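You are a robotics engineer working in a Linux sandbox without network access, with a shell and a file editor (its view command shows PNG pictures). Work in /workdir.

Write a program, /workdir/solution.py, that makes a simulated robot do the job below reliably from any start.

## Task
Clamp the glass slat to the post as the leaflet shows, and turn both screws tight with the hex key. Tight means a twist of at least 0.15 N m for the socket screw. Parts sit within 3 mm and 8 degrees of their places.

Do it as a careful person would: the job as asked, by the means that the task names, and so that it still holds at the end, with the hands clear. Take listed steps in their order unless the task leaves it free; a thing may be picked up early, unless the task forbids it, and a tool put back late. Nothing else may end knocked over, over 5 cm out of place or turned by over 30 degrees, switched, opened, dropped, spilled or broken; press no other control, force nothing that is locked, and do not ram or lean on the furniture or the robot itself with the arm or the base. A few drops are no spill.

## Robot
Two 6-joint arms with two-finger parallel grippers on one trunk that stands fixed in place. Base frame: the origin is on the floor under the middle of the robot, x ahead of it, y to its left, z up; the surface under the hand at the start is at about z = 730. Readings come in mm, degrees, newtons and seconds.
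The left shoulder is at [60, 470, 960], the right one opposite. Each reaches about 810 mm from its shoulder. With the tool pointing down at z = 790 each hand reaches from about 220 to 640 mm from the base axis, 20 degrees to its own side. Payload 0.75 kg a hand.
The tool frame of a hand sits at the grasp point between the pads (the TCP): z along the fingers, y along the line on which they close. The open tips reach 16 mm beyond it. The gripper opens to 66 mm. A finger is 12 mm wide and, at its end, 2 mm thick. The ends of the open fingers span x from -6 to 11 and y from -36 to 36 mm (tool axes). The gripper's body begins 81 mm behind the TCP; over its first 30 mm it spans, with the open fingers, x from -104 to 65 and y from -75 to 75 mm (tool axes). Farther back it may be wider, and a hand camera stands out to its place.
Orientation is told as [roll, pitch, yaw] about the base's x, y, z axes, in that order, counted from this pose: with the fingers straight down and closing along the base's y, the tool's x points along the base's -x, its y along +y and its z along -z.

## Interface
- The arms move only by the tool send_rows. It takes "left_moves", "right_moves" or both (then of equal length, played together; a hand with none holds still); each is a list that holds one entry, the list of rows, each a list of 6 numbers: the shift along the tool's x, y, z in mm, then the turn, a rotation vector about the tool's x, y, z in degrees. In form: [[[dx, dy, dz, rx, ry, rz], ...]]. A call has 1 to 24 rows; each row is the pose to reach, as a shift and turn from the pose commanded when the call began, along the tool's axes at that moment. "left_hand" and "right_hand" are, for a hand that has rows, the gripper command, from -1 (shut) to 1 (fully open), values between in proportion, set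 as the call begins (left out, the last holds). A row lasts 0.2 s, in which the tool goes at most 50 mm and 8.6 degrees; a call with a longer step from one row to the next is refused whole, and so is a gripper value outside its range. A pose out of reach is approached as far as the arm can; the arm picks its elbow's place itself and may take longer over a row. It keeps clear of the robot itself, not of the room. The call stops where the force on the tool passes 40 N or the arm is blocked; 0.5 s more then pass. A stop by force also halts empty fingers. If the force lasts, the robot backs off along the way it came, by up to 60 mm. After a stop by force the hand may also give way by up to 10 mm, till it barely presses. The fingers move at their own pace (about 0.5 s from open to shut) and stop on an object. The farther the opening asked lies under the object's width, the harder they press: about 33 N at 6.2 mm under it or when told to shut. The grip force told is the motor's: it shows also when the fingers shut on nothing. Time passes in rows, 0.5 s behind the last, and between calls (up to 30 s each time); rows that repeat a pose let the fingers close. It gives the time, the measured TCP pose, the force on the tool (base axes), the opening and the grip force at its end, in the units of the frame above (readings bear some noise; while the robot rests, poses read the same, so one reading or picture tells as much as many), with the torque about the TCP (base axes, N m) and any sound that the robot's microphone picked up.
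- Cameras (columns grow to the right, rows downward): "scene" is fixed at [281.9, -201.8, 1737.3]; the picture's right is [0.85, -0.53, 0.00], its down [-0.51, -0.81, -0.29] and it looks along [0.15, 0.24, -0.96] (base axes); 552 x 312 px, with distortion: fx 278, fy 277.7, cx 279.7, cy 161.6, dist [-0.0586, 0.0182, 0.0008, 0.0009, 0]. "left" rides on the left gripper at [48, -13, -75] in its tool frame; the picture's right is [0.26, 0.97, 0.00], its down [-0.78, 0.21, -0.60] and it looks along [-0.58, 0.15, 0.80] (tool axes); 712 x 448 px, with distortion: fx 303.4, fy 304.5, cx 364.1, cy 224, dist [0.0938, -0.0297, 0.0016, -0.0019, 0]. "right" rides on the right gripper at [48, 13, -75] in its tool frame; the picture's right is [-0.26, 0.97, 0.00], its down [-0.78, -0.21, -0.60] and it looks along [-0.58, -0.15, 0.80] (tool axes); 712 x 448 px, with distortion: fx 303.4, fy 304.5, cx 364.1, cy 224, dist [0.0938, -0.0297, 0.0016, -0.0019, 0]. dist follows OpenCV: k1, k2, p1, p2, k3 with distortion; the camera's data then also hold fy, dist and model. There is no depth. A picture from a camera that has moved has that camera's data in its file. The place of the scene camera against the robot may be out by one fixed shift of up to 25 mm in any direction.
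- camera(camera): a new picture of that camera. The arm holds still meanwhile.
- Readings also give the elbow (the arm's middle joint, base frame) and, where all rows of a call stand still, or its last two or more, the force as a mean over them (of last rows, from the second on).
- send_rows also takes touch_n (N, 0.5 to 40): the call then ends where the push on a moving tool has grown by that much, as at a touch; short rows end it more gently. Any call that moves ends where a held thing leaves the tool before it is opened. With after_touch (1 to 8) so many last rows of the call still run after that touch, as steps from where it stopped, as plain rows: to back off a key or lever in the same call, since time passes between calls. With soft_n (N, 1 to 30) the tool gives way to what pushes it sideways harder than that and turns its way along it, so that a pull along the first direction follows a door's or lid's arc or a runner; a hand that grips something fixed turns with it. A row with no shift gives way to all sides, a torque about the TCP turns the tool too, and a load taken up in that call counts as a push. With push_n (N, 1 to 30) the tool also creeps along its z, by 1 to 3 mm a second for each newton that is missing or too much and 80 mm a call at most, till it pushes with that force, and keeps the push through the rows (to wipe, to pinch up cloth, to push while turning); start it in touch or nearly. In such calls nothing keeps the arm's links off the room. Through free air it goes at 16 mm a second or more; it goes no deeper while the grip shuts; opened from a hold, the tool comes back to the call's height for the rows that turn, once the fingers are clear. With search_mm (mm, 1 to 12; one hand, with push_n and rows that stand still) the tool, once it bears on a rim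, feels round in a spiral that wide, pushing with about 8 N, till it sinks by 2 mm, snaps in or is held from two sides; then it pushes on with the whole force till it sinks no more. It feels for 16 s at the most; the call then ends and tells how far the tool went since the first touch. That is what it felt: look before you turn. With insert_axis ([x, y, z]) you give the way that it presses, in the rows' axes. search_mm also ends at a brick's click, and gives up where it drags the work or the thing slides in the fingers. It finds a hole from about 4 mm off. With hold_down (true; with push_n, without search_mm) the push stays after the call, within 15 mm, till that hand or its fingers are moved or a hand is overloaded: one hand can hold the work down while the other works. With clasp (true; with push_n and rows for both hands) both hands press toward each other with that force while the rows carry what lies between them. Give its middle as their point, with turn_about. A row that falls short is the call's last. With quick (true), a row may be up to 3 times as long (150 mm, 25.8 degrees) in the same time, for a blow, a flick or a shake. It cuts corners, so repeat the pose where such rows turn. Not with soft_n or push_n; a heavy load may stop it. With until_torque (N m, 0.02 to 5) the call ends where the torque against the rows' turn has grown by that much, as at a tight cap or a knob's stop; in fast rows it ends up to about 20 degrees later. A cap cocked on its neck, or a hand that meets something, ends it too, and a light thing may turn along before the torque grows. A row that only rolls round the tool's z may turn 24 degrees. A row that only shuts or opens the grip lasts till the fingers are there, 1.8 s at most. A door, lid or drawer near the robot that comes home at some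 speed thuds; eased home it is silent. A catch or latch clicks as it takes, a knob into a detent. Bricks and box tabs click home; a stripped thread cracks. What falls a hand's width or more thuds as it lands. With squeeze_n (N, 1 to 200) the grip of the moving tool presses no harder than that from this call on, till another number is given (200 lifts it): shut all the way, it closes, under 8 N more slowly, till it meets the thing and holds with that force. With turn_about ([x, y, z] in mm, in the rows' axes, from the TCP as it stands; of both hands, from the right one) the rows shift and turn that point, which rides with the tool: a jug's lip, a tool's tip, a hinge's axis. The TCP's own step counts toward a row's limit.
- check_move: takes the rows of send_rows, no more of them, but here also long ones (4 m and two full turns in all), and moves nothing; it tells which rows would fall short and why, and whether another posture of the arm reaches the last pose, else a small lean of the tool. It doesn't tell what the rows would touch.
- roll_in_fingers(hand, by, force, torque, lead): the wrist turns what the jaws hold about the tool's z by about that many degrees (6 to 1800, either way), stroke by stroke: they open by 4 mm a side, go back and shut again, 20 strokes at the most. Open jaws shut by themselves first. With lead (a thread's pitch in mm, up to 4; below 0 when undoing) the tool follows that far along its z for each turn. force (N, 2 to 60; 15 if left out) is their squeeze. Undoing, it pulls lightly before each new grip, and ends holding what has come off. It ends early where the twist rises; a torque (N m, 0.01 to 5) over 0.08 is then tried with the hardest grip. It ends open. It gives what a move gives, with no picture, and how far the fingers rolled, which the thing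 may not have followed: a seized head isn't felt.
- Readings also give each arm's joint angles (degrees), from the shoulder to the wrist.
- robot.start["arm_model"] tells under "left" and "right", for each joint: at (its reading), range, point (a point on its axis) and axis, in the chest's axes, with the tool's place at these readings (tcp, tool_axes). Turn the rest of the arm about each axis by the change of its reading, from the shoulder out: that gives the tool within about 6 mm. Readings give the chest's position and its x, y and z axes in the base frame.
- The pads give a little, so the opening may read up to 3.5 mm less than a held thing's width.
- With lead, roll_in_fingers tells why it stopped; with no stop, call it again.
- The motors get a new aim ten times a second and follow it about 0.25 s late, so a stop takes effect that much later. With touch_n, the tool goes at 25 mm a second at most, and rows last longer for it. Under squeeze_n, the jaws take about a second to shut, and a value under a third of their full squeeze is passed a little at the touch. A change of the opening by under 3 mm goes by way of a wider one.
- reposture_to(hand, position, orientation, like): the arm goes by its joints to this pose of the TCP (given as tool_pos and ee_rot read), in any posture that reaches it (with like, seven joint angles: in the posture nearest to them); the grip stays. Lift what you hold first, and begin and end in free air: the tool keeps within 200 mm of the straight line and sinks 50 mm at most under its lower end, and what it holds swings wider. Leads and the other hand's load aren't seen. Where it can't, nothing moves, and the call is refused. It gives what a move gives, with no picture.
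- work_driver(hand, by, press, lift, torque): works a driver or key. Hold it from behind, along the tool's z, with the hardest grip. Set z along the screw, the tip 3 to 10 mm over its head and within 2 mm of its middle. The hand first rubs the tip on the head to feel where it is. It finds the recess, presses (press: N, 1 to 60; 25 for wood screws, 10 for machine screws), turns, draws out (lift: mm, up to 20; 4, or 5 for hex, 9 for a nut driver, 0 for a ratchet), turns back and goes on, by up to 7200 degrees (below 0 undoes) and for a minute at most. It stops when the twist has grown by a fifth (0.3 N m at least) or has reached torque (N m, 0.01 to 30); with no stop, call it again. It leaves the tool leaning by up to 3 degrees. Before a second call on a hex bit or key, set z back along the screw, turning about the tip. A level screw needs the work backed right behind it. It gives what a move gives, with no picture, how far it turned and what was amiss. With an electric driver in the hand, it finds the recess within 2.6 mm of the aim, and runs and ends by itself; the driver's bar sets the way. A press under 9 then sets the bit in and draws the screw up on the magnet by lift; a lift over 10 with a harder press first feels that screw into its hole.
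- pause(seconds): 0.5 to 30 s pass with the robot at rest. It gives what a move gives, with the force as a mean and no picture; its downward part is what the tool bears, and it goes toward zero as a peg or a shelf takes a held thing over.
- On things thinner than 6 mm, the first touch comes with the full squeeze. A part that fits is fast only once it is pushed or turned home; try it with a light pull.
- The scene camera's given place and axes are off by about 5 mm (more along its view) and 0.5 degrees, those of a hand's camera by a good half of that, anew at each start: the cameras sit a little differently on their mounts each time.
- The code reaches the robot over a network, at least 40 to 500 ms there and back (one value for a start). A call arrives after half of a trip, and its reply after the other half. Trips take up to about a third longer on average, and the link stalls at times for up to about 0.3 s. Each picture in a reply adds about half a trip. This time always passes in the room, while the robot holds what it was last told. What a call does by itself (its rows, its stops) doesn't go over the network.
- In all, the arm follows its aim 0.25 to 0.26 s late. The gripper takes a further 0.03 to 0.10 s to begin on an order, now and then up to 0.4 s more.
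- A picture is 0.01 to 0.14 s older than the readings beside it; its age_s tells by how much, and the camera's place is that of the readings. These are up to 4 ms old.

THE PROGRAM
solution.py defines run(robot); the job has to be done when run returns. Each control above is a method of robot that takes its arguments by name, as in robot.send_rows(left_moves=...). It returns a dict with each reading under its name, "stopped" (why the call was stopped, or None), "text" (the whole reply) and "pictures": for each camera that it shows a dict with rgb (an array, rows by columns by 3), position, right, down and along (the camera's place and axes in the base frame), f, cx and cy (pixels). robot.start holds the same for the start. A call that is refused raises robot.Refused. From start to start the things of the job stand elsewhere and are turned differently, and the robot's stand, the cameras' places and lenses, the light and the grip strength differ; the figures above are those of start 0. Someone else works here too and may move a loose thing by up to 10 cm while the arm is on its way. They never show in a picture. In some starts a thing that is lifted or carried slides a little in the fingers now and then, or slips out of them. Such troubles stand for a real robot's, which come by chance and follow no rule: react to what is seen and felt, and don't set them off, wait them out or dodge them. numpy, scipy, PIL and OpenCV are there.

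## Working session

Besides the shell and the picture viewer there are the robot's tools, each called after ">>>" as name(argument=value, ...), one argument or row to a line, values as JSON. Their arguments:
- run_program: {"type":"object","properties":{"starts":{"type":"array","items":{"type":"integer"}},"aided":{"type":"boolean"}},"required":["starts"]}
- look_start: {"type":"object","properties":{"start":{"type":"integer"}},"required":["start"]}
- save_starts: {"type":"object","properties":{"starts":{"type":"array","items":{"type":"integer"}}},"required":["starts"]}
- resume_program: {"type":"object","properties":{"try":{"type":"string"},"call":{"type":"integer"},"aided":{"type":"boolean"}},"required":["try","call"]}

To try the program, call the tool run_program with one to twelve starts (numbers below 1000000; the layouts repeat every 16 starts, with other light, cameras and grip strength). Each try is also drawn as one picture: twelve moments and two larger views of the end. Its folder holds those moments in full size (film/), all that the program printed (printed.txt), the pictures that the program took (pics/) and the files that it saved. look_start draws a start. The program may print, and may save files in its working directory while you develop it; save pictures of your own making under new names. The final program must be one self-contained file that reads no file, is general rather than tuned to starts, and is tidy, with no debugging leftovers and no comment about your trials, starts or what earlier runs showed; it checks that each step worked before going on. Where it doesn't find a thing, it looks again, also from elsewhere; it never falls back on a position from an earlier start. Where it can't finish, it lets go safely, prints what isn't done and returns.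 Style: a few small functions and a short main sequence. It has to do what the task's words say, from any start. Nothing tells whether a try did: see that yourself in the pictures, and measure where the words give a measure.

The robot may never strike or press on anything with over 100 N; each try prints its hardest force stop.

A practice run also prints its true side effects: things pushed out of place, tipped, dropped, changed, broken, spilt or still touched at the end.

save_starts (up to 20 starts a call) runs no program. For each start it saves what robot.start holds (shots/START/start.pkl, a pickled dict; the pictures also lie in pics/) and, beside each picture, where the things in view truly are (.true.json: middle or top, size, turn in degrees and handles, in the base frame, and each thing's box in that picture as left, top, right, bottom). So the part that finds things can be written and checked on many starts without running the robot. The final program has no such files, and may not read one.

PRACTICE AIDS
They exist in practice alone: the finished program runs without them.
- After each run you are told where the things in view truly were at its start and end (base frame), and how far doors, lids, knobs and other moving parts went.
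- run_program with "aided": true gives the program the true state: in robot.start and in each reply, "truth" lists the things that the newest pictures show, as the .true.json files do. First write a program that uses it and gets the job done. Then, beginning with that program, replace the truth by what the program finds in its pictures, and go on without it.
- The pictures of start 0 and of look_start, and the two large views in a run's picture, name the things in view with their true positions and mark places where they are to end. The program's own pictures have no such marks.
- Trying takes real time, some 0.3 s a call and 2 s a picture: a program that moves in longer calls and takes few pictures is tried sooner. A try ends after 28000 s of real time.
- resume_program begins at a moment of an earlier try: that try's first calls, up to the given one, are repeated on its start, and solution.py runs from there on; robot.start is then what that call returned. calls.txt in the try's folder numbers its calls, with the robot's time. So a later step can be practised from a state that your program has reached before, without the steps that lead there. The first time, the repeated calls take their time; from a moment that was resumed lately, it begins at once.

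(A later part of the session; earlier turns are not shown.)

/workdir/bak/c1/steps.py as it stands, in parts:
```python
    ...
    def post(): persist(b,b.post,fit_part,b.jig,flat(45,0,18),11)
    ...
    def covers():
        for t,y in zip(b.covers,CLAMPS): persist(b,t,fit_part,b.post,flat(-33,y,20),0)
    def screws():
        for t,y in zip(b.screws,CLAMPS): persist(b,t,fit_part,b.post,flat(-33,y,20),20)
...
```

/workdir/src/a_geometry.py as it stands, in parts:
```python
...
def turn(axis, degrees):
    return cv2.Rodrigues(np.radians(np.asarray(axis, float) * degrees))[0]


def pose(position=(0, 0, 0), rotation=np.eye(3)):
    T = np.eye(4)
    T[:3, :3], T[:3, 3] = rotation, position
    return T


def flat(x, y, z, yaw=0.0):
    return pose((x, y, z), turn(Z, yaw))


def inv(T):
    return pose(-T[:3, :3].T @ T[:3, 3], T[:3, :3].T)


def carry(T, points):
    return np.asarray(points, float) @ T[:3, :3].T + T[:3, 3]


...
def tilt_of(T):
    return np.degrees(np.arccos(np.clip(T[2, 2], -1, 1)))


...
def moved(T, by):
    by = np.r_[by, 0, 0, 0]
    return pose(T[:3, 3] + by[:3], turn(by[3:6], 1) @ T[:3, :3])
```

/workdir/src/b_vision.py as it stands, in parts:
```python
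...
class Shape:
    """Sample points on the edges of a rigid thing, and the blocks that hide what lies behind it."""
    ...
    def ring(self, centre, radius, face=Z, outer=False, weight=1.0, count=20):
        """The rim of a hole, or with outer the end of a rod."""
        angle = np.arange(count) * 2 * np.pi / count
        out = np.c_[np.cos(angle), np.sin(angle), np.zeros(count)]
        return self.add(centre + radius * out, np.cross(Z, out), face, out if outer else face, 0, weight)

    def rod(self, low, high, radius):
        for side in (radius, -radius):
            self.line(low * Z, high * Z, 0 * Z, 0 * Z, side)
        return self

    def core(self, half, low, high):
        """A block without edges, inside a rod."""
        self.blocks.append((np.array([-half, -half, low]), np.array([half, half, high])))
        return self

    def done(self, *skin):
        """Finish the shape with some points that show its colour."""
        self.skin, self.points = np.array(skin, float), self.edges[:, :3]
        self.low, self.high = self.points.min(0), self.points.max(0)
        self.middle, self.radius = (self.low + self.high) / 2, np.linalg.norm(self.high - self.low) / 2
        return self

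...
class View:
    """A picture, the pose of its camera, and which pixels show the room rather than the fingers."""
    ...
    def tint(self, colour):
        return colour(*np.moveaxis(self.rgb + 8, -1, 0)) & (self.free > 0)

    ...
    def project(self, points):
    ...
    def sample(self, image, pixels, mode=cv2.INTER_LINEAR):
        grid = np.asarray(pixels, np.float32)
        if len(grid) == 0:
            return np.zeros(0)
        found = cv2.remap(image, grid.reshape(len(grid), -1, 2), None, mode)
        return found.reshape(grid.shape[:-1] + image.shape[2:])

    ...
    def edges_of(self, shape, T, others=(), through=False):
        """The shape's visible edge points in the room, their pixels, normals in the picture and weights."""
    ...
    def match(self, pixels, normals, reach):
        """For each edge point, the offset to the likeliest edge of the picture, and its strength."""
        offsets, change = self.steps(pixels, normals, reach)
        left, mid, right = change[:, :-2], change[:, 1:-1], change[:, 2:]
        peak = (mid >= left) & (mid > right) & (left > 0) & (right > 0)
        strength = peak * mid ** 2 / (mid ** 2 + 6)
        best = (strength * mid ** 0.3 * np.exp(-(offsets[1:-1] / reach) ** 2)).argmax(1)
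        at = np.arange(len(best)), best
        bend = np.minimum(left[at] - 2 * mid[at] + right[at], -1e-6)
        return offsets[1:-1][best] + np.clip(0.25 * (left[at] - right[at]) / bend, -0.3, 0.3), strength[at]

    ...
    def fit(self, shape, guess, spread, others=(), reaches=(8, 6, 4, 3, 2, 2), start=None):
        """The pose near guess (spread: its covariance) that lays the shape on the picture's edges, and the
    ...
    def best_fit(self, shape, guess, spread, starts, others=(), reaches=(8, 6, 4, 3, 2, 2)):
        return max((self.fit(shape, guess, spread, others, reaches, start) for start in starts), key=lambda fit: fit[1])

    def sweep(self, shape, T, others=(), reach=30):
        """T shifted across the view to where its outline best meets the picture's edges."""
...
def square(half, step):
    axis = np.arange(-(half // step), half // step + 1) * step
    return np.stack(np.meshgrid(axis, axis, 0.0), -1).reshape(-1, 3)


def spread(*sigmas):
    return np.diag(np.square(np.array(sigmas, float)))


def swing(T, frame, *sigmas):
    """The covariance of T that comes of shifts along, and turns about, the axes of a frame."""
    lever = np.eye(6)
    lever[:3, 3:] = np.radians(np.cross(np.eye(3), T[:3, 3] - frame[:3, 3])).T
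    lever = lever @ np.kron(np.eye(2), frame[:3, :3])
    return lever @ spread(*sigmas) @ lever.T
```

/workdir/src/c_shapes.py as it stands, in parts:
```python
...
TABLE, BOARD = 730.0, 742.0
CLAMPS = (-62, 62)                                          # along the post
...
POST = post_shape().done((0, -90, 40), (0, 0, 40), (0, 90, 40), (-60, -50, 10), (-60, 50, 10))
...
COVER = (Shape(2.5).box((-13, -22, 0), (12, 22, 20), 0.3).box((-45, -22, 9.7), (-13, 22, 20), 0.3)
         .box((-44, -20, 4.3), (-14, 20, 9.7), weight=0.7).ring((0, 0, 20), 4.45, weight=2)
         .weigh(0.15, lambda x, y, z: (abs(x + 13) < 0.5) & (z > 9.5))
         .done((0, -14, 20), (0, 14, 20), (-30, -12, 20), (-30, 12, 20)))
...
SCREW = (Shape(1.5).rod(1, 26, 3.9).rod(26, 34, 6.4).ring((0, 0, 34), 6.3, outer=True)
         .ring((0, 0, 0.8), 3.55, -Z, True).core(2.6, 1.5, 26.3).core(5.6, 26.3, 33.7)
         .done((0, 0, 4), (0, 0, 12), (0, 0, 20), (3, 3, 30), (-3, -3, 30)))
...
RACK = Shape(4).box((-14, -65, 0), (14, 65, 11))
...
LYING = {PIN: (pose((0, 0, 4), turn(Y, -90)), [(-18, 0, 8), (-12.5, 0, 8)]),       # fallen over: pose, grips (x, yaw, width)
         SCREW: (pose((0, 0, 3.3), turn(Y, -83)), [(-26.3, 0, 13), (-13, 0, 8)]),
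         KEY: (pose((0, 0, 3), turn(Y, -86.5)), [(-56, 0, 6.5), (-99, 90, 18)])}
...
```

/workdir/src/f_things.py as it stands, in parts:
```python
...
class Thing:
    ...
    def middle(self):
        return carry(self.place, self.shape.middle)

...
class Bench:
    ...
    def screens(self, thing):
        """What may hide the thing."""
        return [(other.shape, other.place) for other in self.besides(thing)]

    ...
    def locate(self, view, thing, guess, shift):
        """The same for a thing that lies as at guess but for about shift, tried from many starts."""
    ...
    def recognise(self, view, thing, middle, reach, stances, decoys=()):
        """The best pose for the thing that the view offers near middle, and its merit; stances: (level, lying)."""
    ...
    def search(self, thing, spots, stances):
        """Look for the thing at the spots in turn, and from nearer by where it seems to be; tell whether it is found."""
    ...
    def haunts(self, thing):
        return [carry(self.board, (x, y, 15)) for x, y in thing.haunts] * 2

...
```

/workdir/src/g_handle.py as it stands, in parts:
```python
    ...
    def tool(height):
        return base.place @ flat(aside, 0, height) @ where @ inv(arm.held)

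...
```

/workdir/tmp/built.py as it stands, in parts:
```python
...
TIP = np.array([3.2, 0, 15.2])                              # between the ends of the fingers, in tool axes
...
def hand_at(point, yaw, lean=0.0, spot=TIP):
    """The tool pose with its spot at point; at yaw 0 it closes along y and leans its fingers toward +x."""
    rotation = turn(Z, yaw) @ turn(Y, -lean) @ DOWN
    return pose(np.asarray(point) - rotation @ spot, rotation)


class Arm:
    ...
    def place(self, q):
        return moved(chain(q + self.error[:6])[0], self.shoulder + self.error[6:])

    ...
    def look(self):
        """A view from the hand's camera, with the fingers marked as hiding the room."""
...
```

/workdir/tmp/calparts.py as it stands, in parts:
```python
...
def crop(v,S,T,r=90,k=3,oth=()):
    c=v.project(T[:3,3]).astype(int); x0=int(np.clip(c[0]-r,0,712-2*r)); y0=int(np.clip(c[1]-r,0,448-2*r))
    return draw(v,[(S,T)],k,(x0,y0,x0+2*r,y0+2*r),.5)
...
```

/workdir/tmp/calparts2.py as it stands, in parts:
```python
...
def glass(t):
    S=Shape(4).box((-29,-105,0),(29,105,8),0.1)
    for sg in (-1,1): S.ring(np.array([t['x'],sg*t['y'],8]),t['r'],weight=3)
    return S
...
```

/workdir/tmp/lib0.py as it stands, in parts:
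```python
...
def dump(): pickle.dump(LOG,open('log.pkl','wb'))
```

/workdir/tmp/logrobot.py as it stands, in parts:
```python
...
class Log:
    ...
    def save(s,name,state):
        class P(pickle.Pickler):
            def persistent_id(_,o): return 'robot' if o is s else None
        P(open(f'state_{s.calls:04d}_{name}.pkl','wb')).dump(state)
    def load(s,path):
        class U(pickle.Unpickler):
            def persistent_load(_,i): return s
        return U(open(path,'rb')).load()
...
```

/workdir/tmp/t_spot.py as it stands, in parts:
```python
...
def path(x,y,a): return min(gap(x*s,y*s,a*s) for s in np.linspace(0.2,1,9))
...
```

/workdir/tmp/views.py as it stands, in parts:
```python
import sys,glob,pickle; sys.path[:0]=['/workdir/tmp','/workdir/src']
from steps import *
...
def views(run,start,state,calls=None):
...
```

View /workdir/runs/045_start56/film.png

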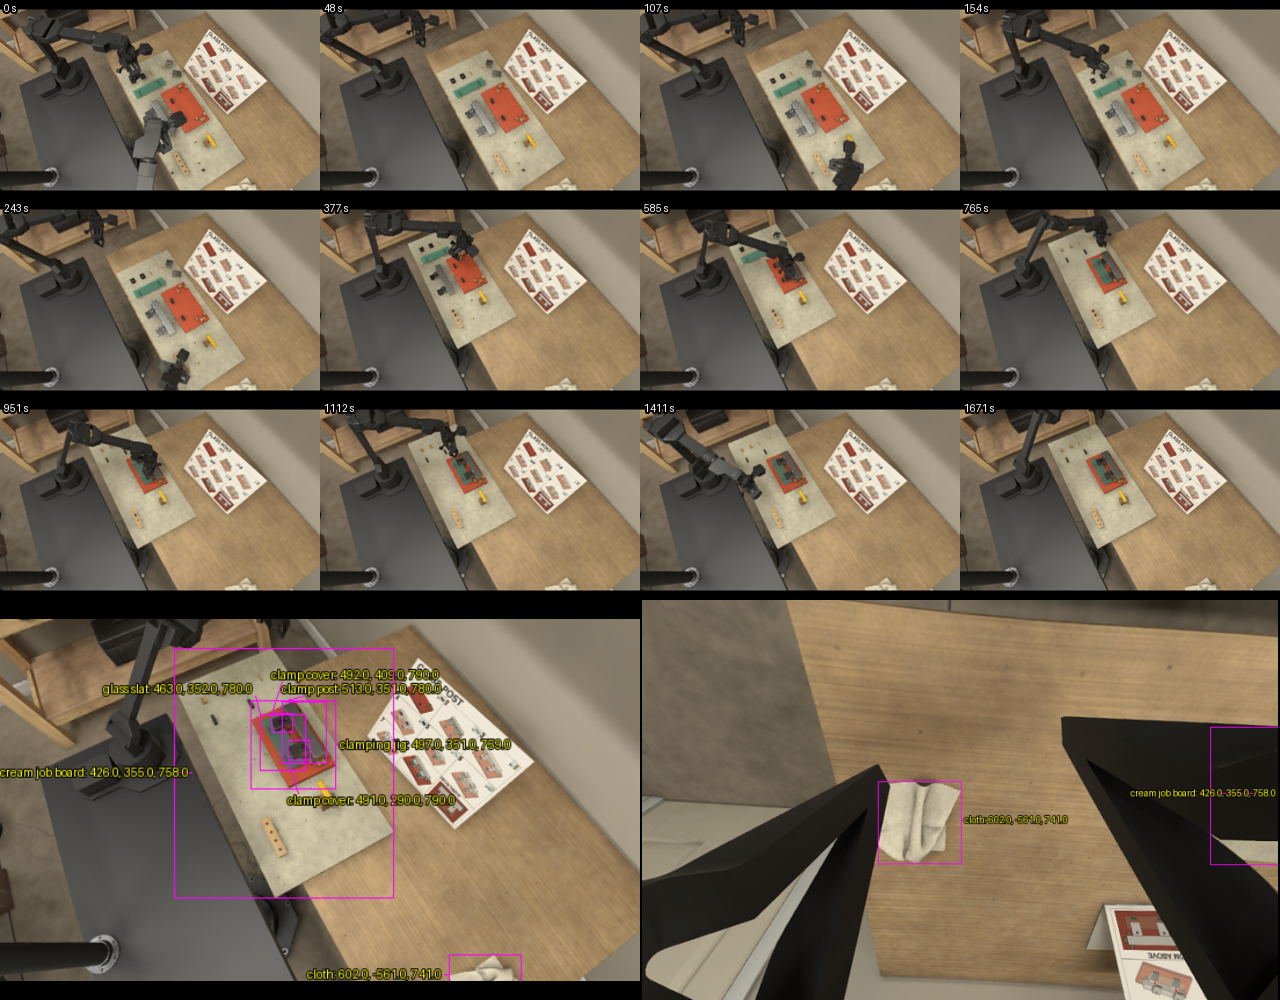

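```bash
cd /workdir; python3 - <<'E'
import sys; sys.path.insert(0,'tmp')
from PIL import Image, ImageDraw
names=[597,599,615,617,636,638,640,645,647,650,652,654]
W=Image.new('RGB',(4*400,3*300))
for i,n in enumerate(names):
    im=Image.open(f'runs/045_start56/pics/{n}_left.png').convert('RGB').rotate(180).crop((156,40,556,340))
    im=im.point(lambda v:int(255*(v/255)**0.7)); ImageDraw.Draw(im).text((4,4),str(n),fill=(0,255,255)); W.paste(im,(i%4*400,i//4*300))
W.save('tmp/a.png')
E
sed -n 530,580p runs/045_start56/calls.txt | tr '\n' ';'
```

```text
530 993.6 s send_rows;531 998.6 s send_rows;532 999.0 s camera;533 1001.0 s send_rows;534 1001.2 s camera;535 1003.1 s send_rows;536 1006.0 s send_rows;537 1007.3 s send_rows;538 1007.6 s camera;539 1009.8 s send_rows;540 1011.5 s send_rows;541 1015.5 s send_rows;542 1015.8 s camera;543 1017.9 s send_rows;544 1018.1 s camera;545 1020.2 s send_rows;546 1021.6 s send_rows;547 1023.0 s send_rows;548 1024.6 s send_rows;549 1026.2 s send_rows;550 1031.6 s send_rows;551 1033.2 s send_rows;552 1034.9 s send_rows;553 1036.7 s send_rows;554 1038.4 s send_rows;555 1040.2 s send_rows;556 1041.8 s send_rows;557 1043.6 s send_rows;558 1044.8 s send_rows;559 1046.2 s send_rows;560 1046.5 s camera;561 1048.9 s send_rows;562 1049.3 s camera;563 1051.3 s send_rows;564 1052.7 s send_rows;565 1054.1 s send_rows;566 1055.7 s send_rows;567 1057.3 s send_rows;568 1062.5 s send_rows;569 1064.1 s send_rows;570 1069.4 s send_rows;571 1071.0 s send_rows;572 1072.6 s send_rows;573 1074.0 s send_rows;574 1075.7 s send_rows;575 1077.3 s send_rows;576 1082.6 s send_rows;577 1083.8 s send_rows;578 1085.4 s send_rows;579 1088.3 s send_rows;580 1088.5 s camera;
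```

View /workdir/tmp/a.png

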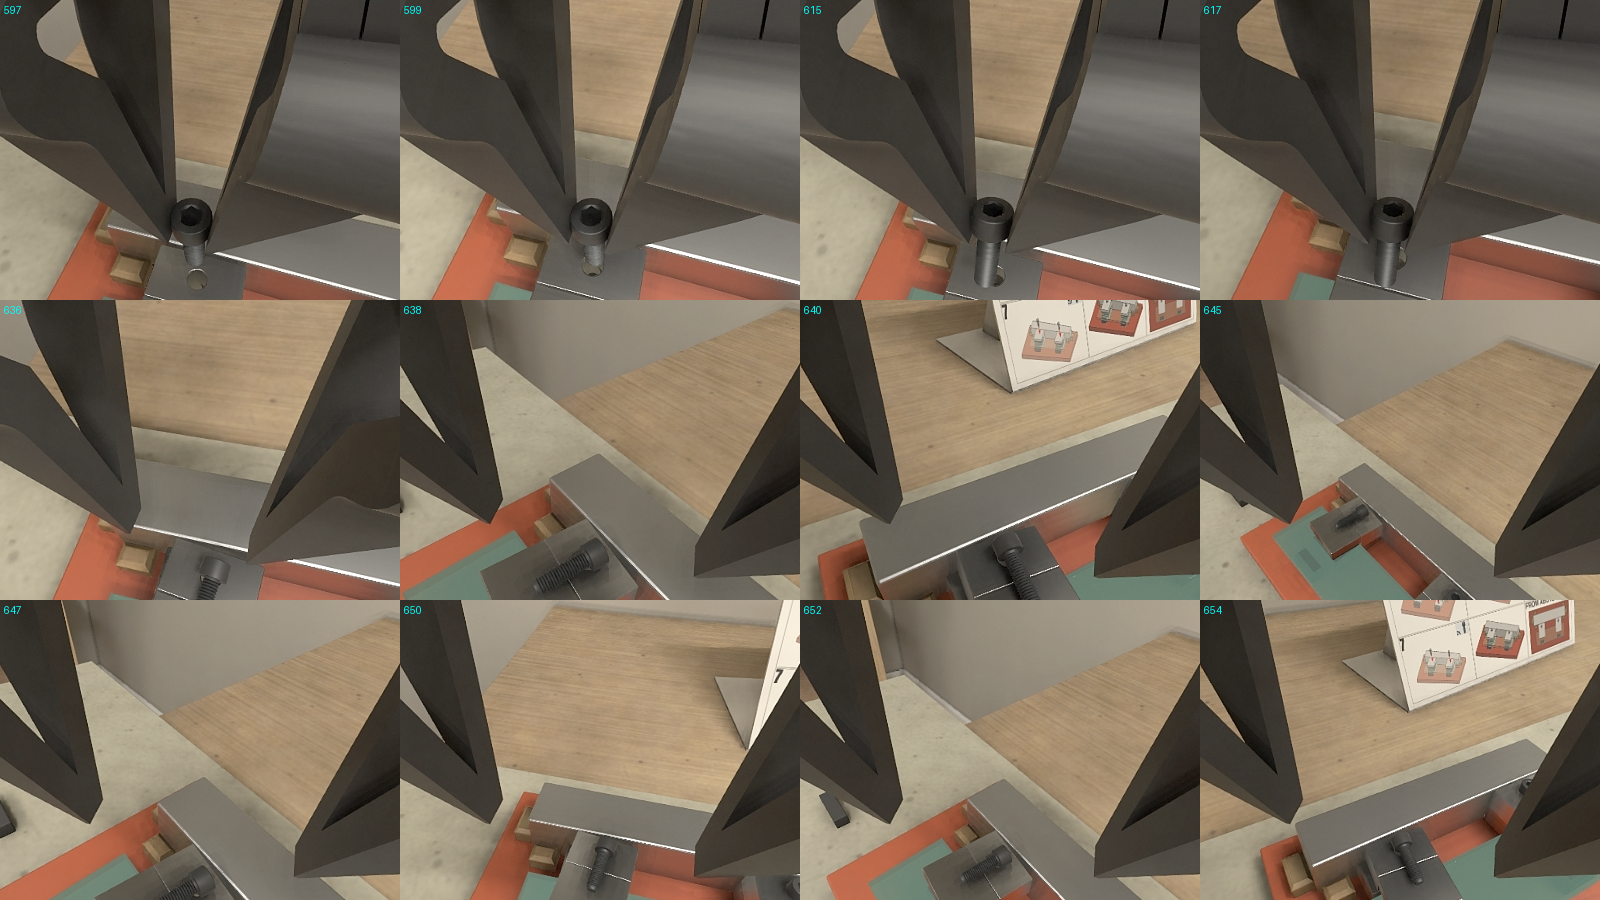

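```bash
cd /workdir; cat runs/045_start60/printed.txt; ls runs/045_start60/ runs/045_start60/film; cat runs/045_start60/pics/$(ls runs/045_start60/pics | grep json | sed -n 100p) | head -c 900; cat > tmp/camtrack.py <<'E'
import sys,glob,json,numpy as np
d='/workdir/runs/%03d_start%s'%(int(sys.argv[1]),sys.argv[2]); lo,hi=int(sys.argv[3]),int(sys.argv[4])
fs=sorted(glob.glob(d+'/pics/*.json'),key=lambda f:int(f.split('/')[-1].split('_')[0]))
out=[]
for f in fs:
    n=int(f.split('/')[-1].split('_')[0]); j=json.load(open(f))
    if lo<=n<=hi and 'position' in j: out.append('%d%s(%d,%d,%d)'%(n,f.split('_')[-1][0],*j['position']))
print(' '.join(out))
E
echo; python3 tmp/camtrack.py 45 60 170 330; echo; python3 tmp/camtrack.py 45 60 720 1200
```

```text
Setback with the cover: no grip serves to fit the cover.
Setback with the key: the key is not where it was.
A screw is tight at 0.33 N m.
A screw is tight at 0.34 N m.
runs/045_start60/:
calls.txt
film
film.png
pics
printed.txt
solution.py

runs/045_start60/film:
00_0s.png
01_49s.png
02_104s.png
03_170s.png
04_268s.png
05_415s.png
06_674s.png
07_834s.png
08_1032s.png
09_1273s.png
10_1572s.png
11_1858s.png
{"position": [321.6, -453.7, 879.7], "right": [-0.9107, 0.4124, 0.0236], "down": [0.3361, 0.7067, 0.6227], "along": [0.2401, 0.575, -0.7822], "f": 303.4, "cx": 364.1, "cy": 224.0, "fy": 304.5, "dist": [0.0938, -0.0297, 0.0016, -0.0019, 0], "model": "radial", "age_s": 0.035}
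177r(354,-291,899) 179r(327,-282,908) 181r(327,-281,876) 188r(327,-282,856) 192r(350,-378,899) 194r(349,-379,873) 204r(349,-374,896) 207l(475,211,870) 209l(483,213,844) 223r(370,-459,882) 225r(369,-458,848) 241r(417,-115,991) 243r(468,-192,992) 246r(270,-416,936) 249l(456,213,875) 251l(453,212,840) 263r(321,-453,879) 265r(320,-454,849) 285r(390,-121,995) 287r(440,-192,991) 290r(237,-416,937) 293l(432,214,874) 295l(429,213,842) 307r(286,-452,880) 309r(287,-452,850)

723l(465,408,947) 725l(475,410,930) 743l(477,413,946) 746l(555,401,924) 782l(400,69,955) 784l(472,157,977) 786l(469,158,943) 792l(392,266,1039) 794l(397,65,981) 796l(398,70,953) 798l(476,160,979) 800l(475,158,943) 809l(474,158,921) 814r(262,-6,1007) 816r(262,-6,1008) 818r(262,-5,1008) 819l(502,176,1028) 822l(541,250,1006) 824l(535,251,985) 848r(263,-8,1002) 850r(263,-7,1003) 852r(263,-7,1003) 853l(503,173,1026) 856l(530,257,1010) 858l(530,255,985) 885r(261,-8,1004) 887r(261,-8,1004) 889r(261,-7,1004) 890l(503,173,1024) 893l(532,256,1004) 895l(534,260,979) 926r(263,-9,1012) 928r(263,-9,1013) 930r(262,-8,1013) 931l(502,174,1025) 934l(542,387,1001) 936l(542,384,976) 951r(262,-7,1014) 953r(262,-6,1015) 955r(262,-6,1015) 956l(504,174,1027) 959l(544,387,998) 961l(545,384,975) 982r(265,-5,1018) 984r(265,-5,1018) 986r(265,-5,1018) 987l(503,174,1025) 991l(470,160,986) 993l(472,160,963) 1011l(471,160,982) 1013l(385,659,880) 1015l(382,662,845) 1028r(272,-6,879) 1030r(276,0,854) 1051r(454,-105,994) 1053r(494,-179,992) 1055r(310,-403,935) 1058l(470,227,876) 1064r(455,-100,995) 1066r(486,-176,980) 1068r(304,-390,938) 1071l(539,245,865) 1073l(541,243,835) 1085r(359,-326,882) 1087r(360,-328,850) 1105r(460,-116,993) 1107r(501,-185,991)
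```

```bash
cd /workdir; cat tmp/views.py; cat src/devtools.py; cat > tmp/offl.py <<'E'
"""views from the pics folder of an unaided run, camera placed by fitting the post and jig"""
import sys,json,glob,pickle; sys.path[:0]=['/workdir/tmp','/workdir/src']
from i_job import *
from PIL import Image
np.set_printoptions(suppress=True,precision=2,linewidth=200)
class Fake:
    def camera(s,camera): return {'pictures':{camera:s.pic}}
def pic(d,n,side='left'):
    p=json.load(open(f'{d}/pics/{n:03d}_{side}.json')); p['rgb']=np.array(Image.open(f'{d}/pics/{n:03d}_{side}.png').convert('RGB')); return p
def bench_at(d,post,width=66):
    r=Fake(); r.start=pickle.load(open('/workdir/shots/0/start.pkl','rb'))
    for side in('left','right'): r.start['pictures'][side]=pic(d,0,side)
    b=Bench(r); b.post.place=post; b.board=b.jig.place=post@flat(-45,0,-18); b.home=flat(583,10,BOARD)
    for t in (*b.ridges,b.rack,b.stand,b.rests,b.key): t.place=b.board@flat(*t.haunts[0],0)
    for ts,x,z in((b.pins,-62,2.5),(b.pads,-62,10),(b.covers,-33,20)):
        for t,y in zip(ts,CLAMPS): t.place=post@flat(x,y,z)
    b.glass.place=post@flat(-76.5,0,16)
    return b
def view(b,d,n,width=66,fix=None):
    b.robot.pic=p=pic(d,n); b.left.width=width; v=b.left.look(); v.camera=View(p).camera
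    if fix is not None: v.camera=v.camera@fix
    return v
def settle(b,v,shift=10,deg=4):
    best=[]
    for th in(b.post,):
        doubt=swing(th.place,v.camera,shift,shift,shift,deg,deg,deg)
        starts=[th.place,v.sweep(th.shape,th.place,b.screens(th),60)]
        starts+=[moved(starts[1],o) for o in square(8,4)]
        best.append((*v.best_fit(th.shape,th.place,doubt,starts,b.screens(th),(12,8,6,4,3,2,2)),th))
    T,m,th=max(best,key=lambda o:o[1]); v.camera=th.place@inv(T)@v.camera; return m
def draw(v,items,crop=None,scale=1):
    im=(255*(v.rgb/255)**0.7).astype(np.uint8).copy()
    if scale!=1: im=cv2.resize(im,None,fx=scale,fy=scale,interpolation=cv2.INTER_CUBIC)
    for (shape,T,oth),c in zip(items,[(0,255,0),(255,0,255),(0,255,255)]*3):
        if T is None: continue
        for q in v.edges_of(shape,T,oth)[1]: cv2.circle(im,tuple(np.int32((q+.5)*scale)),1,c,-1) if scale>1 else im.__setitem__((int(round(q[1])),int(round(q[0]))),c)
    if crop is not None:
        x,y,w,h=[int(k*scale) for k in crop]; im=cv2.getRectSubPix(im,(w,h),(x,y))
    return im[::-1,::-1]
def sheet(ims,cols):
    ims=list(ims)+[0*ims[0]]*(-len(ims)%cols)
    Image.fromarray(np.vstack([np.hstack(ims[i:i+cols]) for i in range(0,len(ims),cols)])).save('/workdir/tmp/a.png')
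E
cat > tmp/t56.py <<'E'
from offl import *
d='/workdir/runs/045_start56'; b=bench_at(d,flat(513,351,760,-1)@flat(29,0,0))
b.covers[1].place=flat(492,409,780,-7)@flat(16.5,0,0); b.screws[0].place=b.post.place@flat(-33,-62,15)
th=b.screws[1]; th.place=b.post.place@flat(-33,62,18.7); ims=[]; V={}
st=[(l,ly) for l in (730,742,760,770,780,784,800) for ly in(False,True)]
for n in (638,640,645,647,650,652,654,657):
    v=view(b,d,n); m=settle(b,v); V[n]=v
    T,merit=b.recognise(v,th,np.r_[th.middle[:2],757],150,st)
    print(n,round(m,2),round(merit,2),None if T is None else (carry(inv(b.post.place),T[:3,3]),round(tilt_of(T))))
    c=v.project(carry(b.post.place,(-45,62,45)))
    ims.append(draw(v,[(SCREW,T,b.screens(th)),(POST,b.post.place,b.screens(b.post))],(*c,200,150),2))
sheet(ims,4); pickle.dump({n:v for n,v in V.items()},open('/workdir/tmp/v56.pk','wb'))
E
cd tmp; time python3 t56.py
```

```text
import sys,glob,pickle; sys.path[:0]=['/workdir/tmp','/workdir/src']
from steps import *
from logrobot import readlog
from dev import draw,save
class Fake:
    def camera(s,camera): return s.o
def bench_of(state):
    f=Fake()
    class U(pickle.Unpickler):
        def persistent_load(_,i): return f
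    b=U(open(glob.glob('/workdir/runs/'+state+'.pkl')[0],'rb')).load(); refresh(b); return b,f
def views(run,start,state,calls=None):
    "yield n, arm, view, truth for the pictures of a run"
    b,f=bench_of(state)
    for a in b.arms: a.cargo=None
    for n,name,k,o in readlog('/workdir/runs/%03d_start%s/log.pk'%(run,start)):
        if name=='camera' and k['camera']!='scene' and (calls is None or n in calls):
            a=b.left if k['camera']=='left' else b.right; f.o=o; yield n,b,a,a.look(),o.get('truth')
        elif 'left_tool_pos' in o and 'left_moment' in o:
            for a in b.arms: a.read(o)
import numpy as np,cv2,pickle,os
np.set_printoptions(suppress=True,precision=1,linewidth=220)
ON=[False]; ROBOT=[None]; N=[0]
def dbg(*a):
    if not ON[0]: return
    r=ROBOT[0]
    with open('dbg.txt','a') as f: print(f'[{r.calls}]' if r else '',*[round(float(x),2) if isinstance(x,(float,np.floating)) else x for x in a],file=f)
def snap(v,items,name=''):
    if not ON[0]: return
    from dev import draw
    r=ROBOT[0]; n=r.calls if r else N[0]; N[0]+=1
    cv2.imwrite(f'v{n:04d}{name}.jpg',draw(v,items,2,gamma=.6)[...,::-1],[1,80])
def mark(name,state):
    if not ON[0]: return
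    r=ROBOT[0]; dbg('MARK',name); r.save(name,state)
638 0.75 0.4 (array([-25.9 ,  59.78,  43.3 ]), 83)
640 0.73 0.57 (array([-0.35, 47.48, 43.3 ]), 83)
645 0.65 0.42 (array([-62.24,  54.95,  43.3 ]), 83)
647 0.69 0.41 (array([-59.08,  56.25,  43.3 ]), 83)
650 0.83 0.42 (array([-56.31,  59.07,  40.  ]), 0)
652 0.66 0.47 (array([-25.57,  59.75,  43.3 ]), 83)
654 0.83 0.54 (array([-19.44,  55.98,  43.3 ]), 83)
657 0.36 0.63 (array([  0.56, 117.46,  43.07]), 77)
real	3m0.059s
user	2m26.179s
sys	0m27.228s
```

View /workdir/tmp/a.png

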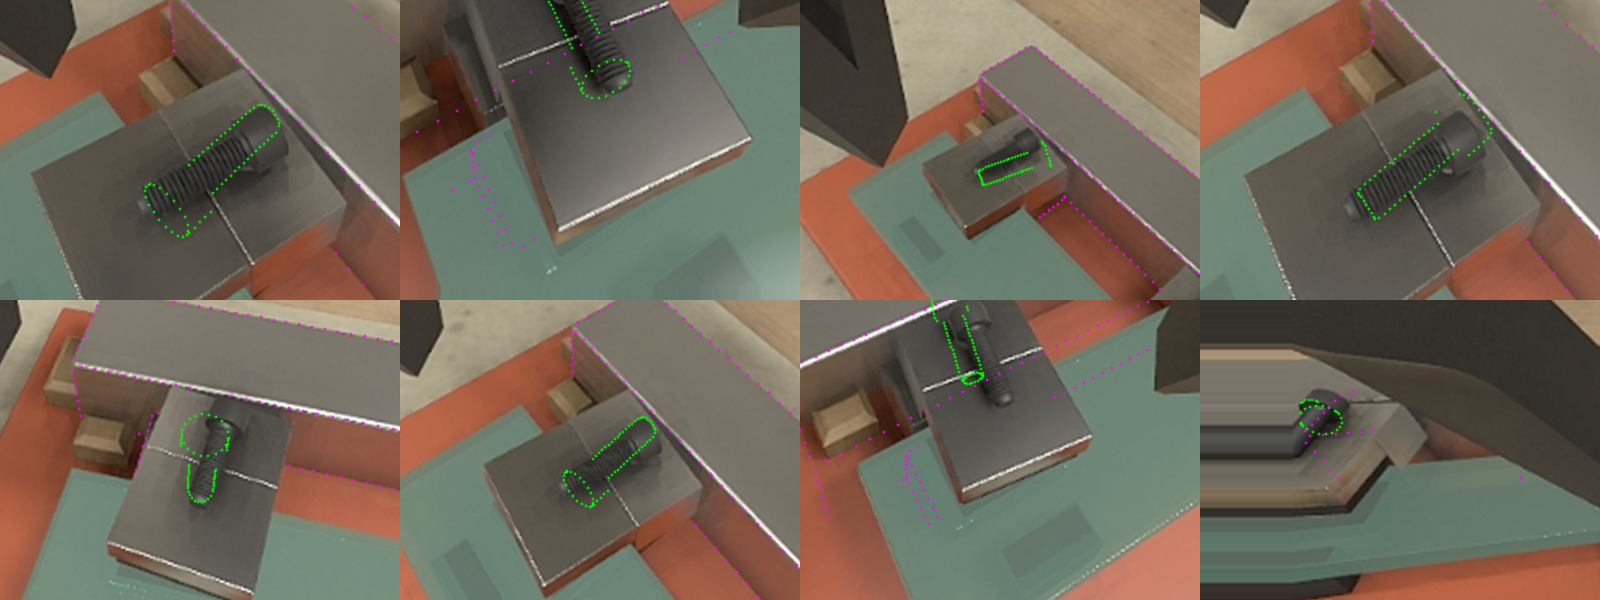

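```bash
cd /workdir/tmp; cat > t56b.py <<'E'
from offl import *
d='/workdir/runs/045_start56'; b=bench_at(d,flat(513,351,760,-1)@flat(29,0,0))
b.covers[1].place=flat(492,409,780,-7)@flat(16.5,0,0); b.screws[0].place=b.post.place@flat(-33,-62,15)
th=b.screws[1]; V=pickle.load(open('v56.pk','rb')); ims=[]
good=(638,645,647,650,652); best=[]
for x in range(-68,-55,2):
  for y in range(52,66,2):
    for yaw in range(160,200,6):
        T=b.post.place@flat(x,y,40,yaw)@LYING[SCREW][0]
        best.append((sum(V[n].fit(SCREW,T,spread(.5,.5,.1,.1,.1,1),b.screens(th),(2,))[1] for n in (638,650,652)),x,y,yaw))
best.sort(reverse=True); print(best[:3]); _,x,y,yaw=best[0]; T0=b.post.place@flat(x,y,40,yaw)@LYING[SCREW][0]; print(x,y,yaw)
for n in good:
    v=V[n]; T,m=b.locate(v,th,T0,1.5); _,px,nr,w=v.edges_of(SCREW,T,b.screens(th)); off,s=v.match(px,nr,2)
    print(n,round(m,2),carry(inv(b.post.place),T[:3,3]),'strength',np.percentile(s,[10,25,50,75,90]), 'dark',v.sample(np.float32(v.tint(is_dark)),v.project(carry(T,SCREW.skin))))
    c=v.project(carry(b.post.place,(-45,62,45)))
    ims.append(draw(v,[(SCREW,T,b.screens(th))],(*c,130,100),3))
sheet(ims,3)
E
time python3 t56b.py
```

```text
[(np.float64(1.3971177126074945), -58, 56, 184), (np.float64(1.357233311366975), -60, 58, 172), (np.float64(1.3349228792023775), -62, 56, 178)]
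-58 56 184
638 0.44 [-57.81  56.02  43.3 ] strength [0.12 0.26 0.71 0.87 0.95] dark [1. 1. 1. 1. 1.]
645 0.45 [-59.76  56.    43.3 ] strength [0.33 0.66 0.85 0.93 0.95] dark [1. 1. 1. 1. 1.]
647 0.44 [-58.62  55.28  43.3 ] strength [0.23 0.39 0.66 0.82 0.97] dark [1. 1. 1. 1. 1.]
650 0.54 [-60.82  56.27  43.29] strength [0.27 0.58 0.82 0.93 0.97] dark [1. 1. 1. 1. 1.]
652 0.48 [-57.34  55.69  43.3 ] strength [0.17 0.27 0.64 0.89 0.93] dark [1.   1.   1.   0.66 1.  ]
real	0m8.317s
user	0m6.244s
sys	0m1.947s
```

View /workdir/tmp/a.png

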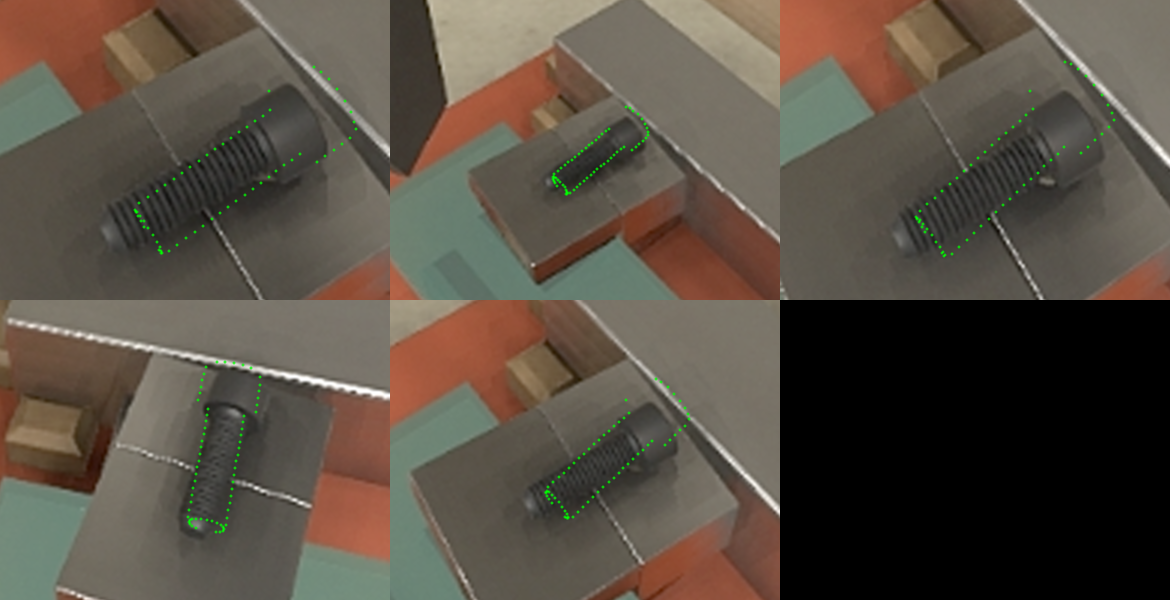

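```bash
cd /workdir; cat > tmp/slend.py <<'E'
import sys,glob,pickle,re,numpy as np
np.set_printoptions(precision=1,suppress=True)
for run in sys.argv[1].split(','):
  for d in sorted(glob.glob('/workdir/runs/%03d_start*'%int(run)),key=lambda d:int(d.split('start')[1])):
    f=open(d+'/log.pk','rb'); TR={}
    while True:
        try: n,name,k,o=pickle.load(f)
        except EOFError: break
        TR[n]=(o.get('truth') or [],o.get('left_tool_pos'),o.get('right_tool_pos'))
    what=None; out=[]; last=None
    for n in sorted(TR):
        if TR[n][1] is None: TR[n]=(TR[n][0],*last)
        else: last=TR[n][1:]
    for l in open(d+'/dbg.txt'):
        w=l.replace('[',' ').replace(']',' ').split()
        if len(w)<3 or not w[0].isdigit(): continue
        n=int(w[0])
        if w[1]=='reach': what=w[2] if w[2] in('screw','pin') else None; out.append([what,n,''] if what else None)
        if not what: continue
        if w[1]=='hold':
            c=[t for t in TR[n][0] if what in t['name']]
            if c:
                t=min(c,key=lambda t:min(np.linalg.norm(np.array(t['centre'])-p) for p in TR[n][1:])); out[-1][2]+=' h%d:t%d(%s)'%(n,t['tilt'],w[4][1:])
        if w[1]=='feel': out[-1][2]+=' f%.1f/%.0fN'%(float(w[5]),float(w[-1]))
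        if w[1]=='home': out[-1][2]+=' H%.1f'%-float(w[4])
    for o in out:
        if o and (o[2].count(' h')>2 or re.search(r't([6-9]|\d\d)',o[2])): print(run,d.split('start')[1],*o)
E
python3 tmp/slend.py 41,42,44 | cut -c1-330
```

```text
42 34 screw 122  h140:t1(.76) h142:t2(.77) f-0.9/2N f0.7/2N f1.2/2N f1.6/1N h154:t1(.71) h156:t2(.77) f3.4/2N f4.3/3N f6.5/3N H-0.5
42 38 screw 661  h668:t7(.66) h670:t8(.65) f2.5/1N f3.4/3N f5.0/2N H2.5 H-1.8
42 39 screw 163  h170:t1(.73) h172:t1(.77) f-0.5/2N f1.0/1N f1.3/2N f2.3/1N h185:t1(.73) h187:t1(.71) f4.0/3N f4.4/2N f6.6/2N H1.6 H1.4
42 42 screw 537  h544:t6(.49) h546:t6(.51) f2.9/2N f5.8/3N H1.7 H-0.5
42 43 screw 527  h534:t14(.26) h536:t13(.32) f0.6/8N f1.5/10N f4.3/8N f10.6/4N H-2.1
42 43 screw 594  h601:t17(.26) h603:t17(.35) f7.1/-0N H10.8 H6.6 H6.3 h616:t15(.19) h618:t15(.32) f3.2/2N f5.7/1N H-1.1
42 45 pin 283  h291:t179(.63) h293:t179(.73) f0.5/6N f4.1/1N f1.7/6N f4.6/5N H2.5
42 45 screw 809  h816:t19(.25) h818:t19(.33) f5.8/2N H0.7
44 41 screw 586  h593:t6(.6) h595:t0(.55) f7.9/1N H1.8 H1.3 H1.2
44 48 screw 453  h460:t1(.67) h462:t1(.61) f0.9/6N f1.5/11N f2.7/13N f4.0/15N H15.6 h477:t2(.6) h479:t7(.36) f4.9/6N H0.7
44 49 screw 102  h109:t1(.77) h111:t1(.72) f-1.5/10N f-1.3/9N f-0.5/8N f2.9/3N h123:t3(.79) h125:t1(.78) f-2.5/16N f-1.8/12N f-0.8/12N f3.8/2N H-1.3
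44 50 screw 123  h130:t1(.79) h132:t1(.74) f0.1/2N f0.3/2N f0.8/1N f1.8/2N h145:t0(.71) h147:t2(.73) f3.9/3N f5.6/2N H1.0 H1.0
```

```bash
cd /workdir/tmp; cat > t56c.py <<'E'
from offl import *
d='/workdir/runs/045_start56'; b=bench_at(d,flat(513,351,760,-1)@flat(29,0,0)); ims=[]
grip=hand_at((0,0,24.5),0); held=inv(grip)
for n in (529,533,535,593,597,599,615,617):
    v=view(b,d,n,12.8); v.camera=b.left.mount; out=[]
    for pitch in range(-60,61,5):
        piv=pose(TIP-(0,0,5.5)); G=piv@pose((0,0,0),turn(Y,pitch))@inv(piv)@held
        out.append((*v.best_fit(SCREW,G,swing(G,piv,1.5,.3,1.5,.4,2,.6),[moved(G,(x,0,0)) for x in(0,-2,2)]),pitch))
    T,m,p=max(out,key=lambda o:o[1]); print(n,p,round(m,2),round(180-tilt_of(T),1),carry(T,(0,0,30))-carry(held,(0,0,30)),' '.join('%d'%(100*o[1]) for o in out))
    ims.append(draw(v,[(SCREW,T,())],(365,205,130,130),3))
sheet(ims,4)
E
python3 t56c.py
```

```text
529 -5 0.67 5.3 [-0.6   0.33 -0.83] 33 36 46 40 46 41 47 39 46 38 55 66 52 39 40 32 34 30 20 21 23 24 27 26 22
533 -5 0.68 2.2 [ 0.17  0.24 -1.21] 24 28 39 50 48 39 50 39 43 48 59 68 67 63 51 37 34 28 34 23 26 29 31 34 33
535 0 0.55 1.1 [ 1.6  -0.14  1.38] 23 23 30 42 41 45 43 46 40 38 43 47 55 53 52 33 34 34 30 22 22 18 20 19 20
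593 -5 0.53 6.1 [-1.19 -0.06  0.08] 25 28 32 32 49 39 47 34 43 51 49 53 29 30 28 23 25 21 14 11 15 12 18 14 11
597 -5 0.65 7.0 [ 0.71 -0.44  2.07] 27 37 34 44 51 52 56 54 53 56 56 64 62 49 29 27 31 32 29 24 24 25 16 18 15
599 5 0.6 4.2 [-0.76  0.04 -0.42] 20 27 36 34 50 39 52 45 43 53 40 50 50 59 46 28 34 32 36 29 17 17 16 15 13
615 15 0.81 17.9 [-1.03 -0.03 -1.46] 25 30 28 37 41 36 47 52 48 41 45 37 48 48 57 81 80 72 52 51 50 34 23 18 12
617 25 0.74 22.1 [-1.67 -0.03 -0.69] 21 25 27 31 35 33 46 44 38 41 31 35 43 58 58 70 73 73 44 42 32 29 25 20 11
```

View /workdir/tmp/a.png

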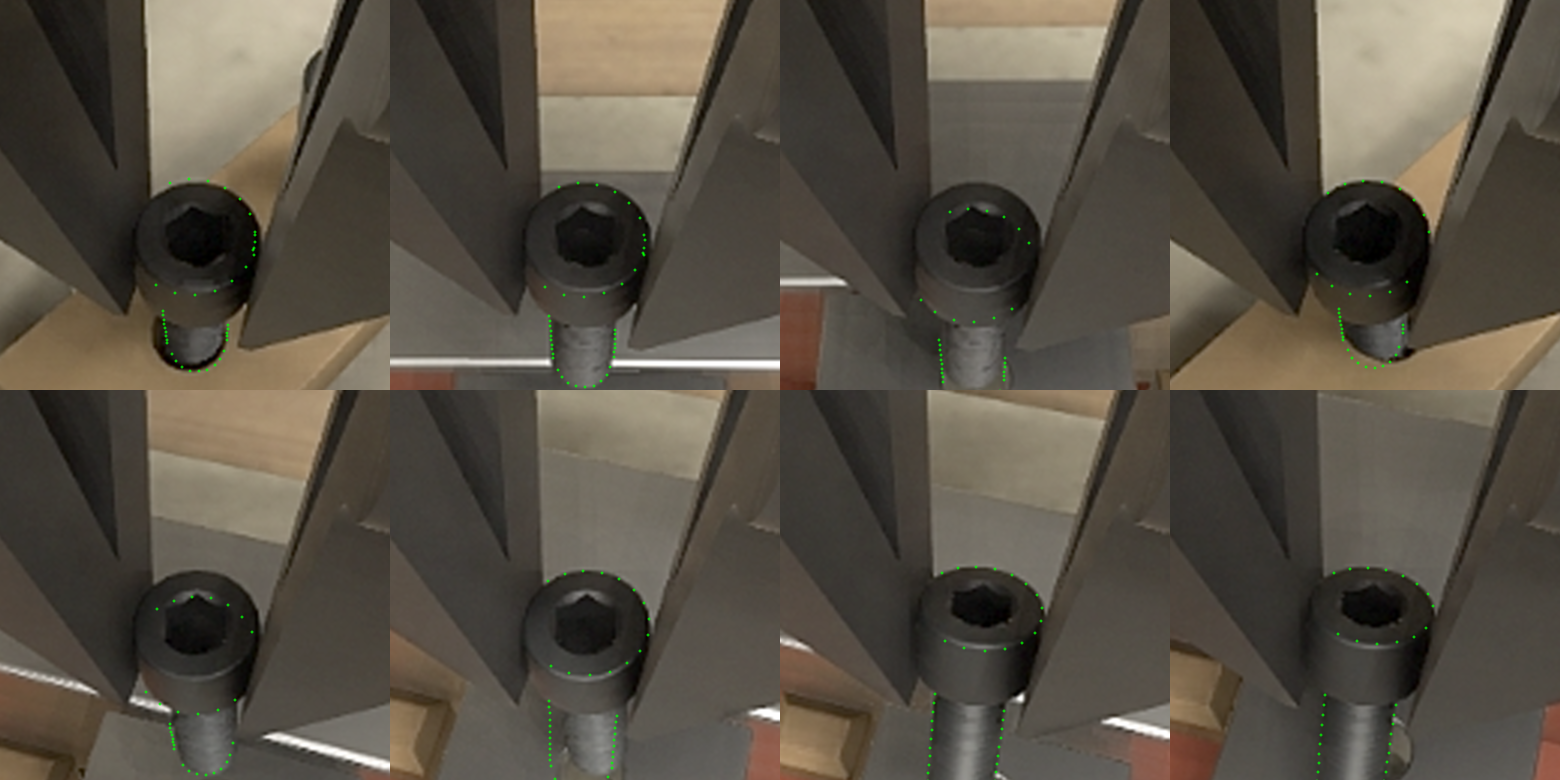

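```bash
cd /workdir/tmp; cat > mkheld.py <<'E'
from views import *
import os
out=[]
for run in map(int,sys.argv[1].split(',')):
  for d in sorted(glob.glob('/workdir/runs/%03d_start*'%run)):
    s=d.split('start')[1]; calls={}; what=None
    st=glob.glob(d+'/state_*_covers.pkl')
    if not st: continue
    first=int(st[0].split('state_')[1][:4])
    for l in open(d+'/dbg.txt'):
        w=l.replace('[',' ').replace(']',' ').split()
        if len(w)<3 or not w[0].isdigit() or int(w[0])<first: continue
        if w[1]=='reach': what=w[2]
        if what=='screw' and w[1] in('gripped','hold'): calls[int(w[0])]=w[1]
        if w[1]=='fitted' and w[2]=='screw': calls[int(w[0])]='fitted'
    for n,b,a,v,tr in views(run,s,st[0][len('/workdir/runs/'):-4],calls):
        c=[t for t in tr or [] if 'screw' in t['name']]
        if not c: continue
        t=min(c,key=lambda t:np.linalg.norm(t['centre']-a.tool[:3,3]))
        v.rgb=v.rgb.astype(np.uint8); del v.tone
        out.append(dict(run=run,s=s,n=n,kind=calls[n],v=v,tool=a.tool,width=a.width,t=t,things={k:[o.place for o in b.things if o.name==k] for k in('cover','post','rack','glass','screw')}))
pickle.dump(out,open('held.pk','wb')); print(len(out))
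E
time python3 mkheld.py 42,44; ls -la held.pk
```

```text
193
-rw-r--r-- 1 agent agent 246451222 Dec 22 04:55 held.pk
real	1m30.240s
user	0m24.165s
sys	1m2.155s
```

```bash
cd /workdir/tmp; cat > hm.py <<'E'
from offl import *
from multiprocessing import Pool
D=pickle.load(open('held.pk','rb'))
def prep(e):
    v=copy.copy(e['v']); v.rgb=v.rgb.astype(np.float32); v.tone=cv2.GaussianBlur(60*np.log(v.rgb+25),(0,0),0.7); return v
def model(recess=1,under=1,stair=True,top=6.3,tipw=1,rr=3.3,tipr=3.55,tipz=.8):
    s=Shape(1.5).rod(1,26,3.9).rod(26,34,6.4).ring((0,0,34),top,outer=True).ring((0,0,tipz),tipr,-Z,True,weight=tipw).core(2.6,1.5,26.3)
    if recess: s.ring((0,0,34),rr,weight=recess,count=12)
    if under: s.ring((0,0,26.2),6.4,-Z,True,weight=under)
    if stair:
        for a,b in((5.8,2.4),(4.4,4.4),(2.4,5.8)): s.blocks.append((np.array([-a,-b,26.3]),np.array([a,b,33.7])))
    else: s.core(5.6,26.3,33.7)
    return s.done((0,0,4),(0,0,12),(0,0,20),(3,3,30),(-3,-3,30))
M={'old':SCREW,'new':model(),'tip2':model(tipw=2),'nounder':model(under=0)}
held=inv(hand_at((0,0,24.5),0))
def others(e): return [(sh,T) for k,sh in(('cover',COVER),('post',POST),('rack',RACK)) for T in e['things'][k]]
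def fit(e,S,pitches=range(-24,41,8)):
    v=prep(e); piv=e['tool']@pose(TIP-(0,0,5.5)); G=e['tool']@held
    starts=[piv@pose((x,0,z),turn(Y,p))@inv(piv)@G for p in pitches for x in(0,-2,2) for z in(0,)]
    T,m=v.best_fit(S,G,swing(G,piv,1.5,.3,1.0,.4,12,.6),starts,others(e),(6,4,3,2,2))
    z=(inv(e['tool'])@T)[:3,2]; return T,m,np.degrees(np.arctan2(-z[0],-z[2]))
def one(i): return {k:fit(D[i],S) for k,S in M.items()}
if __name__=='__main__':
    idx=[i for i,e in enumerate(D) if e['kind']!='fitted']
    with Pool(2) as p: R=p.map(one,idx)
    pickle.dump((idx,R),open('hm.pk','wb'))
    for kind in('gripped','hold'):
      for k in M:
        err=np.array([abs(tilt_of(r[k][0])-D[i]['t']['tilt']) for i,r in zip(idx,R) if D[i]['kind']==kind]); mm=np.array([r[k][1] for i,r in zip(idx,R) if D[i]['kind']==kind])
        print(kind,k,len(err),'err pct50/75/90/97',np.percentile(err,[50,75,90,97]),'>4:',(err>4).sum(),'merit',np.percentile(mm,[5,50]))
E
time python3 hm.py
```

```text
gripped old 53 err pct50/75/90/97 [1.6  4.   5.69 8.06] >4: 13 merit [0.45 0.65]
gripped new 53 err pct50/75/90/97 [ 0.68  1.49  4.15 11.12] >4: 6 merit [0.46 0.66]
gripped tip2 53 err pct50/75/90/97 [ 0.68  1.49  4.15 11.12] >4: 6 merit [0.46 0.66]
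gripped nounder 53 err pct50/75/90/97 [1.05 2.03 3.72 9.82] >4: 5 merit [0.45 0.65]
hold old 96 err pct50/75/90/97 [ 0.72  1.86  4.85 11.37] >4: 12 merit [0.5  0.64]
hold new 96 err pct50/75/90/97 [0.53 2.01 3.32 7.96] >4: 9 merit [0.53 0.65]
hold tip2 96 err pct50/75/90/97 [ 0.57  1.48  6.74 22.11] >4: 14 merit [0.53 0.65]
hold nounder 96 err pct50/75/90/97 [ 0.64  2.47  5.5  14.3 ] >4: 15 merit [0.53 0.64]
real	1m48.117s
user	3m22.840s
sys	0m4.959s
```

```bash
cd /workdir/tmp; cat > hm2.py <<'E'
from hm import *
idx,R=pickle.load(open('hm.pk','rb')); k=sys.argv[1]; ims=[]
bad=sorted(zip(idx,R),key=lambda o:-abs(tilt_of(o[1][k][0])-D[o[0]]['t']['tilt']))[:15]
for i,r in bad:
    e=D[i]; v=prep(e); T,m,p=r[k]; c=v.project(carry(e['tool']@held,(0,0,20)))
    im=np.ascontiguousarray(draw(v,[(M[k],T,others(e))],(*c,106,120),3)); cv2.putText(im,'%s/%d %s t%d p%.0f m%.2f'%(e['s'],e['n'],e['kind'][0],e['t']['tilt'],p,m),(4,16),0,.55,(0,255,255),1); ims.append(im)
sheet(ims,5)
E
python3 hm2.py new
```

```text
(no output)
```

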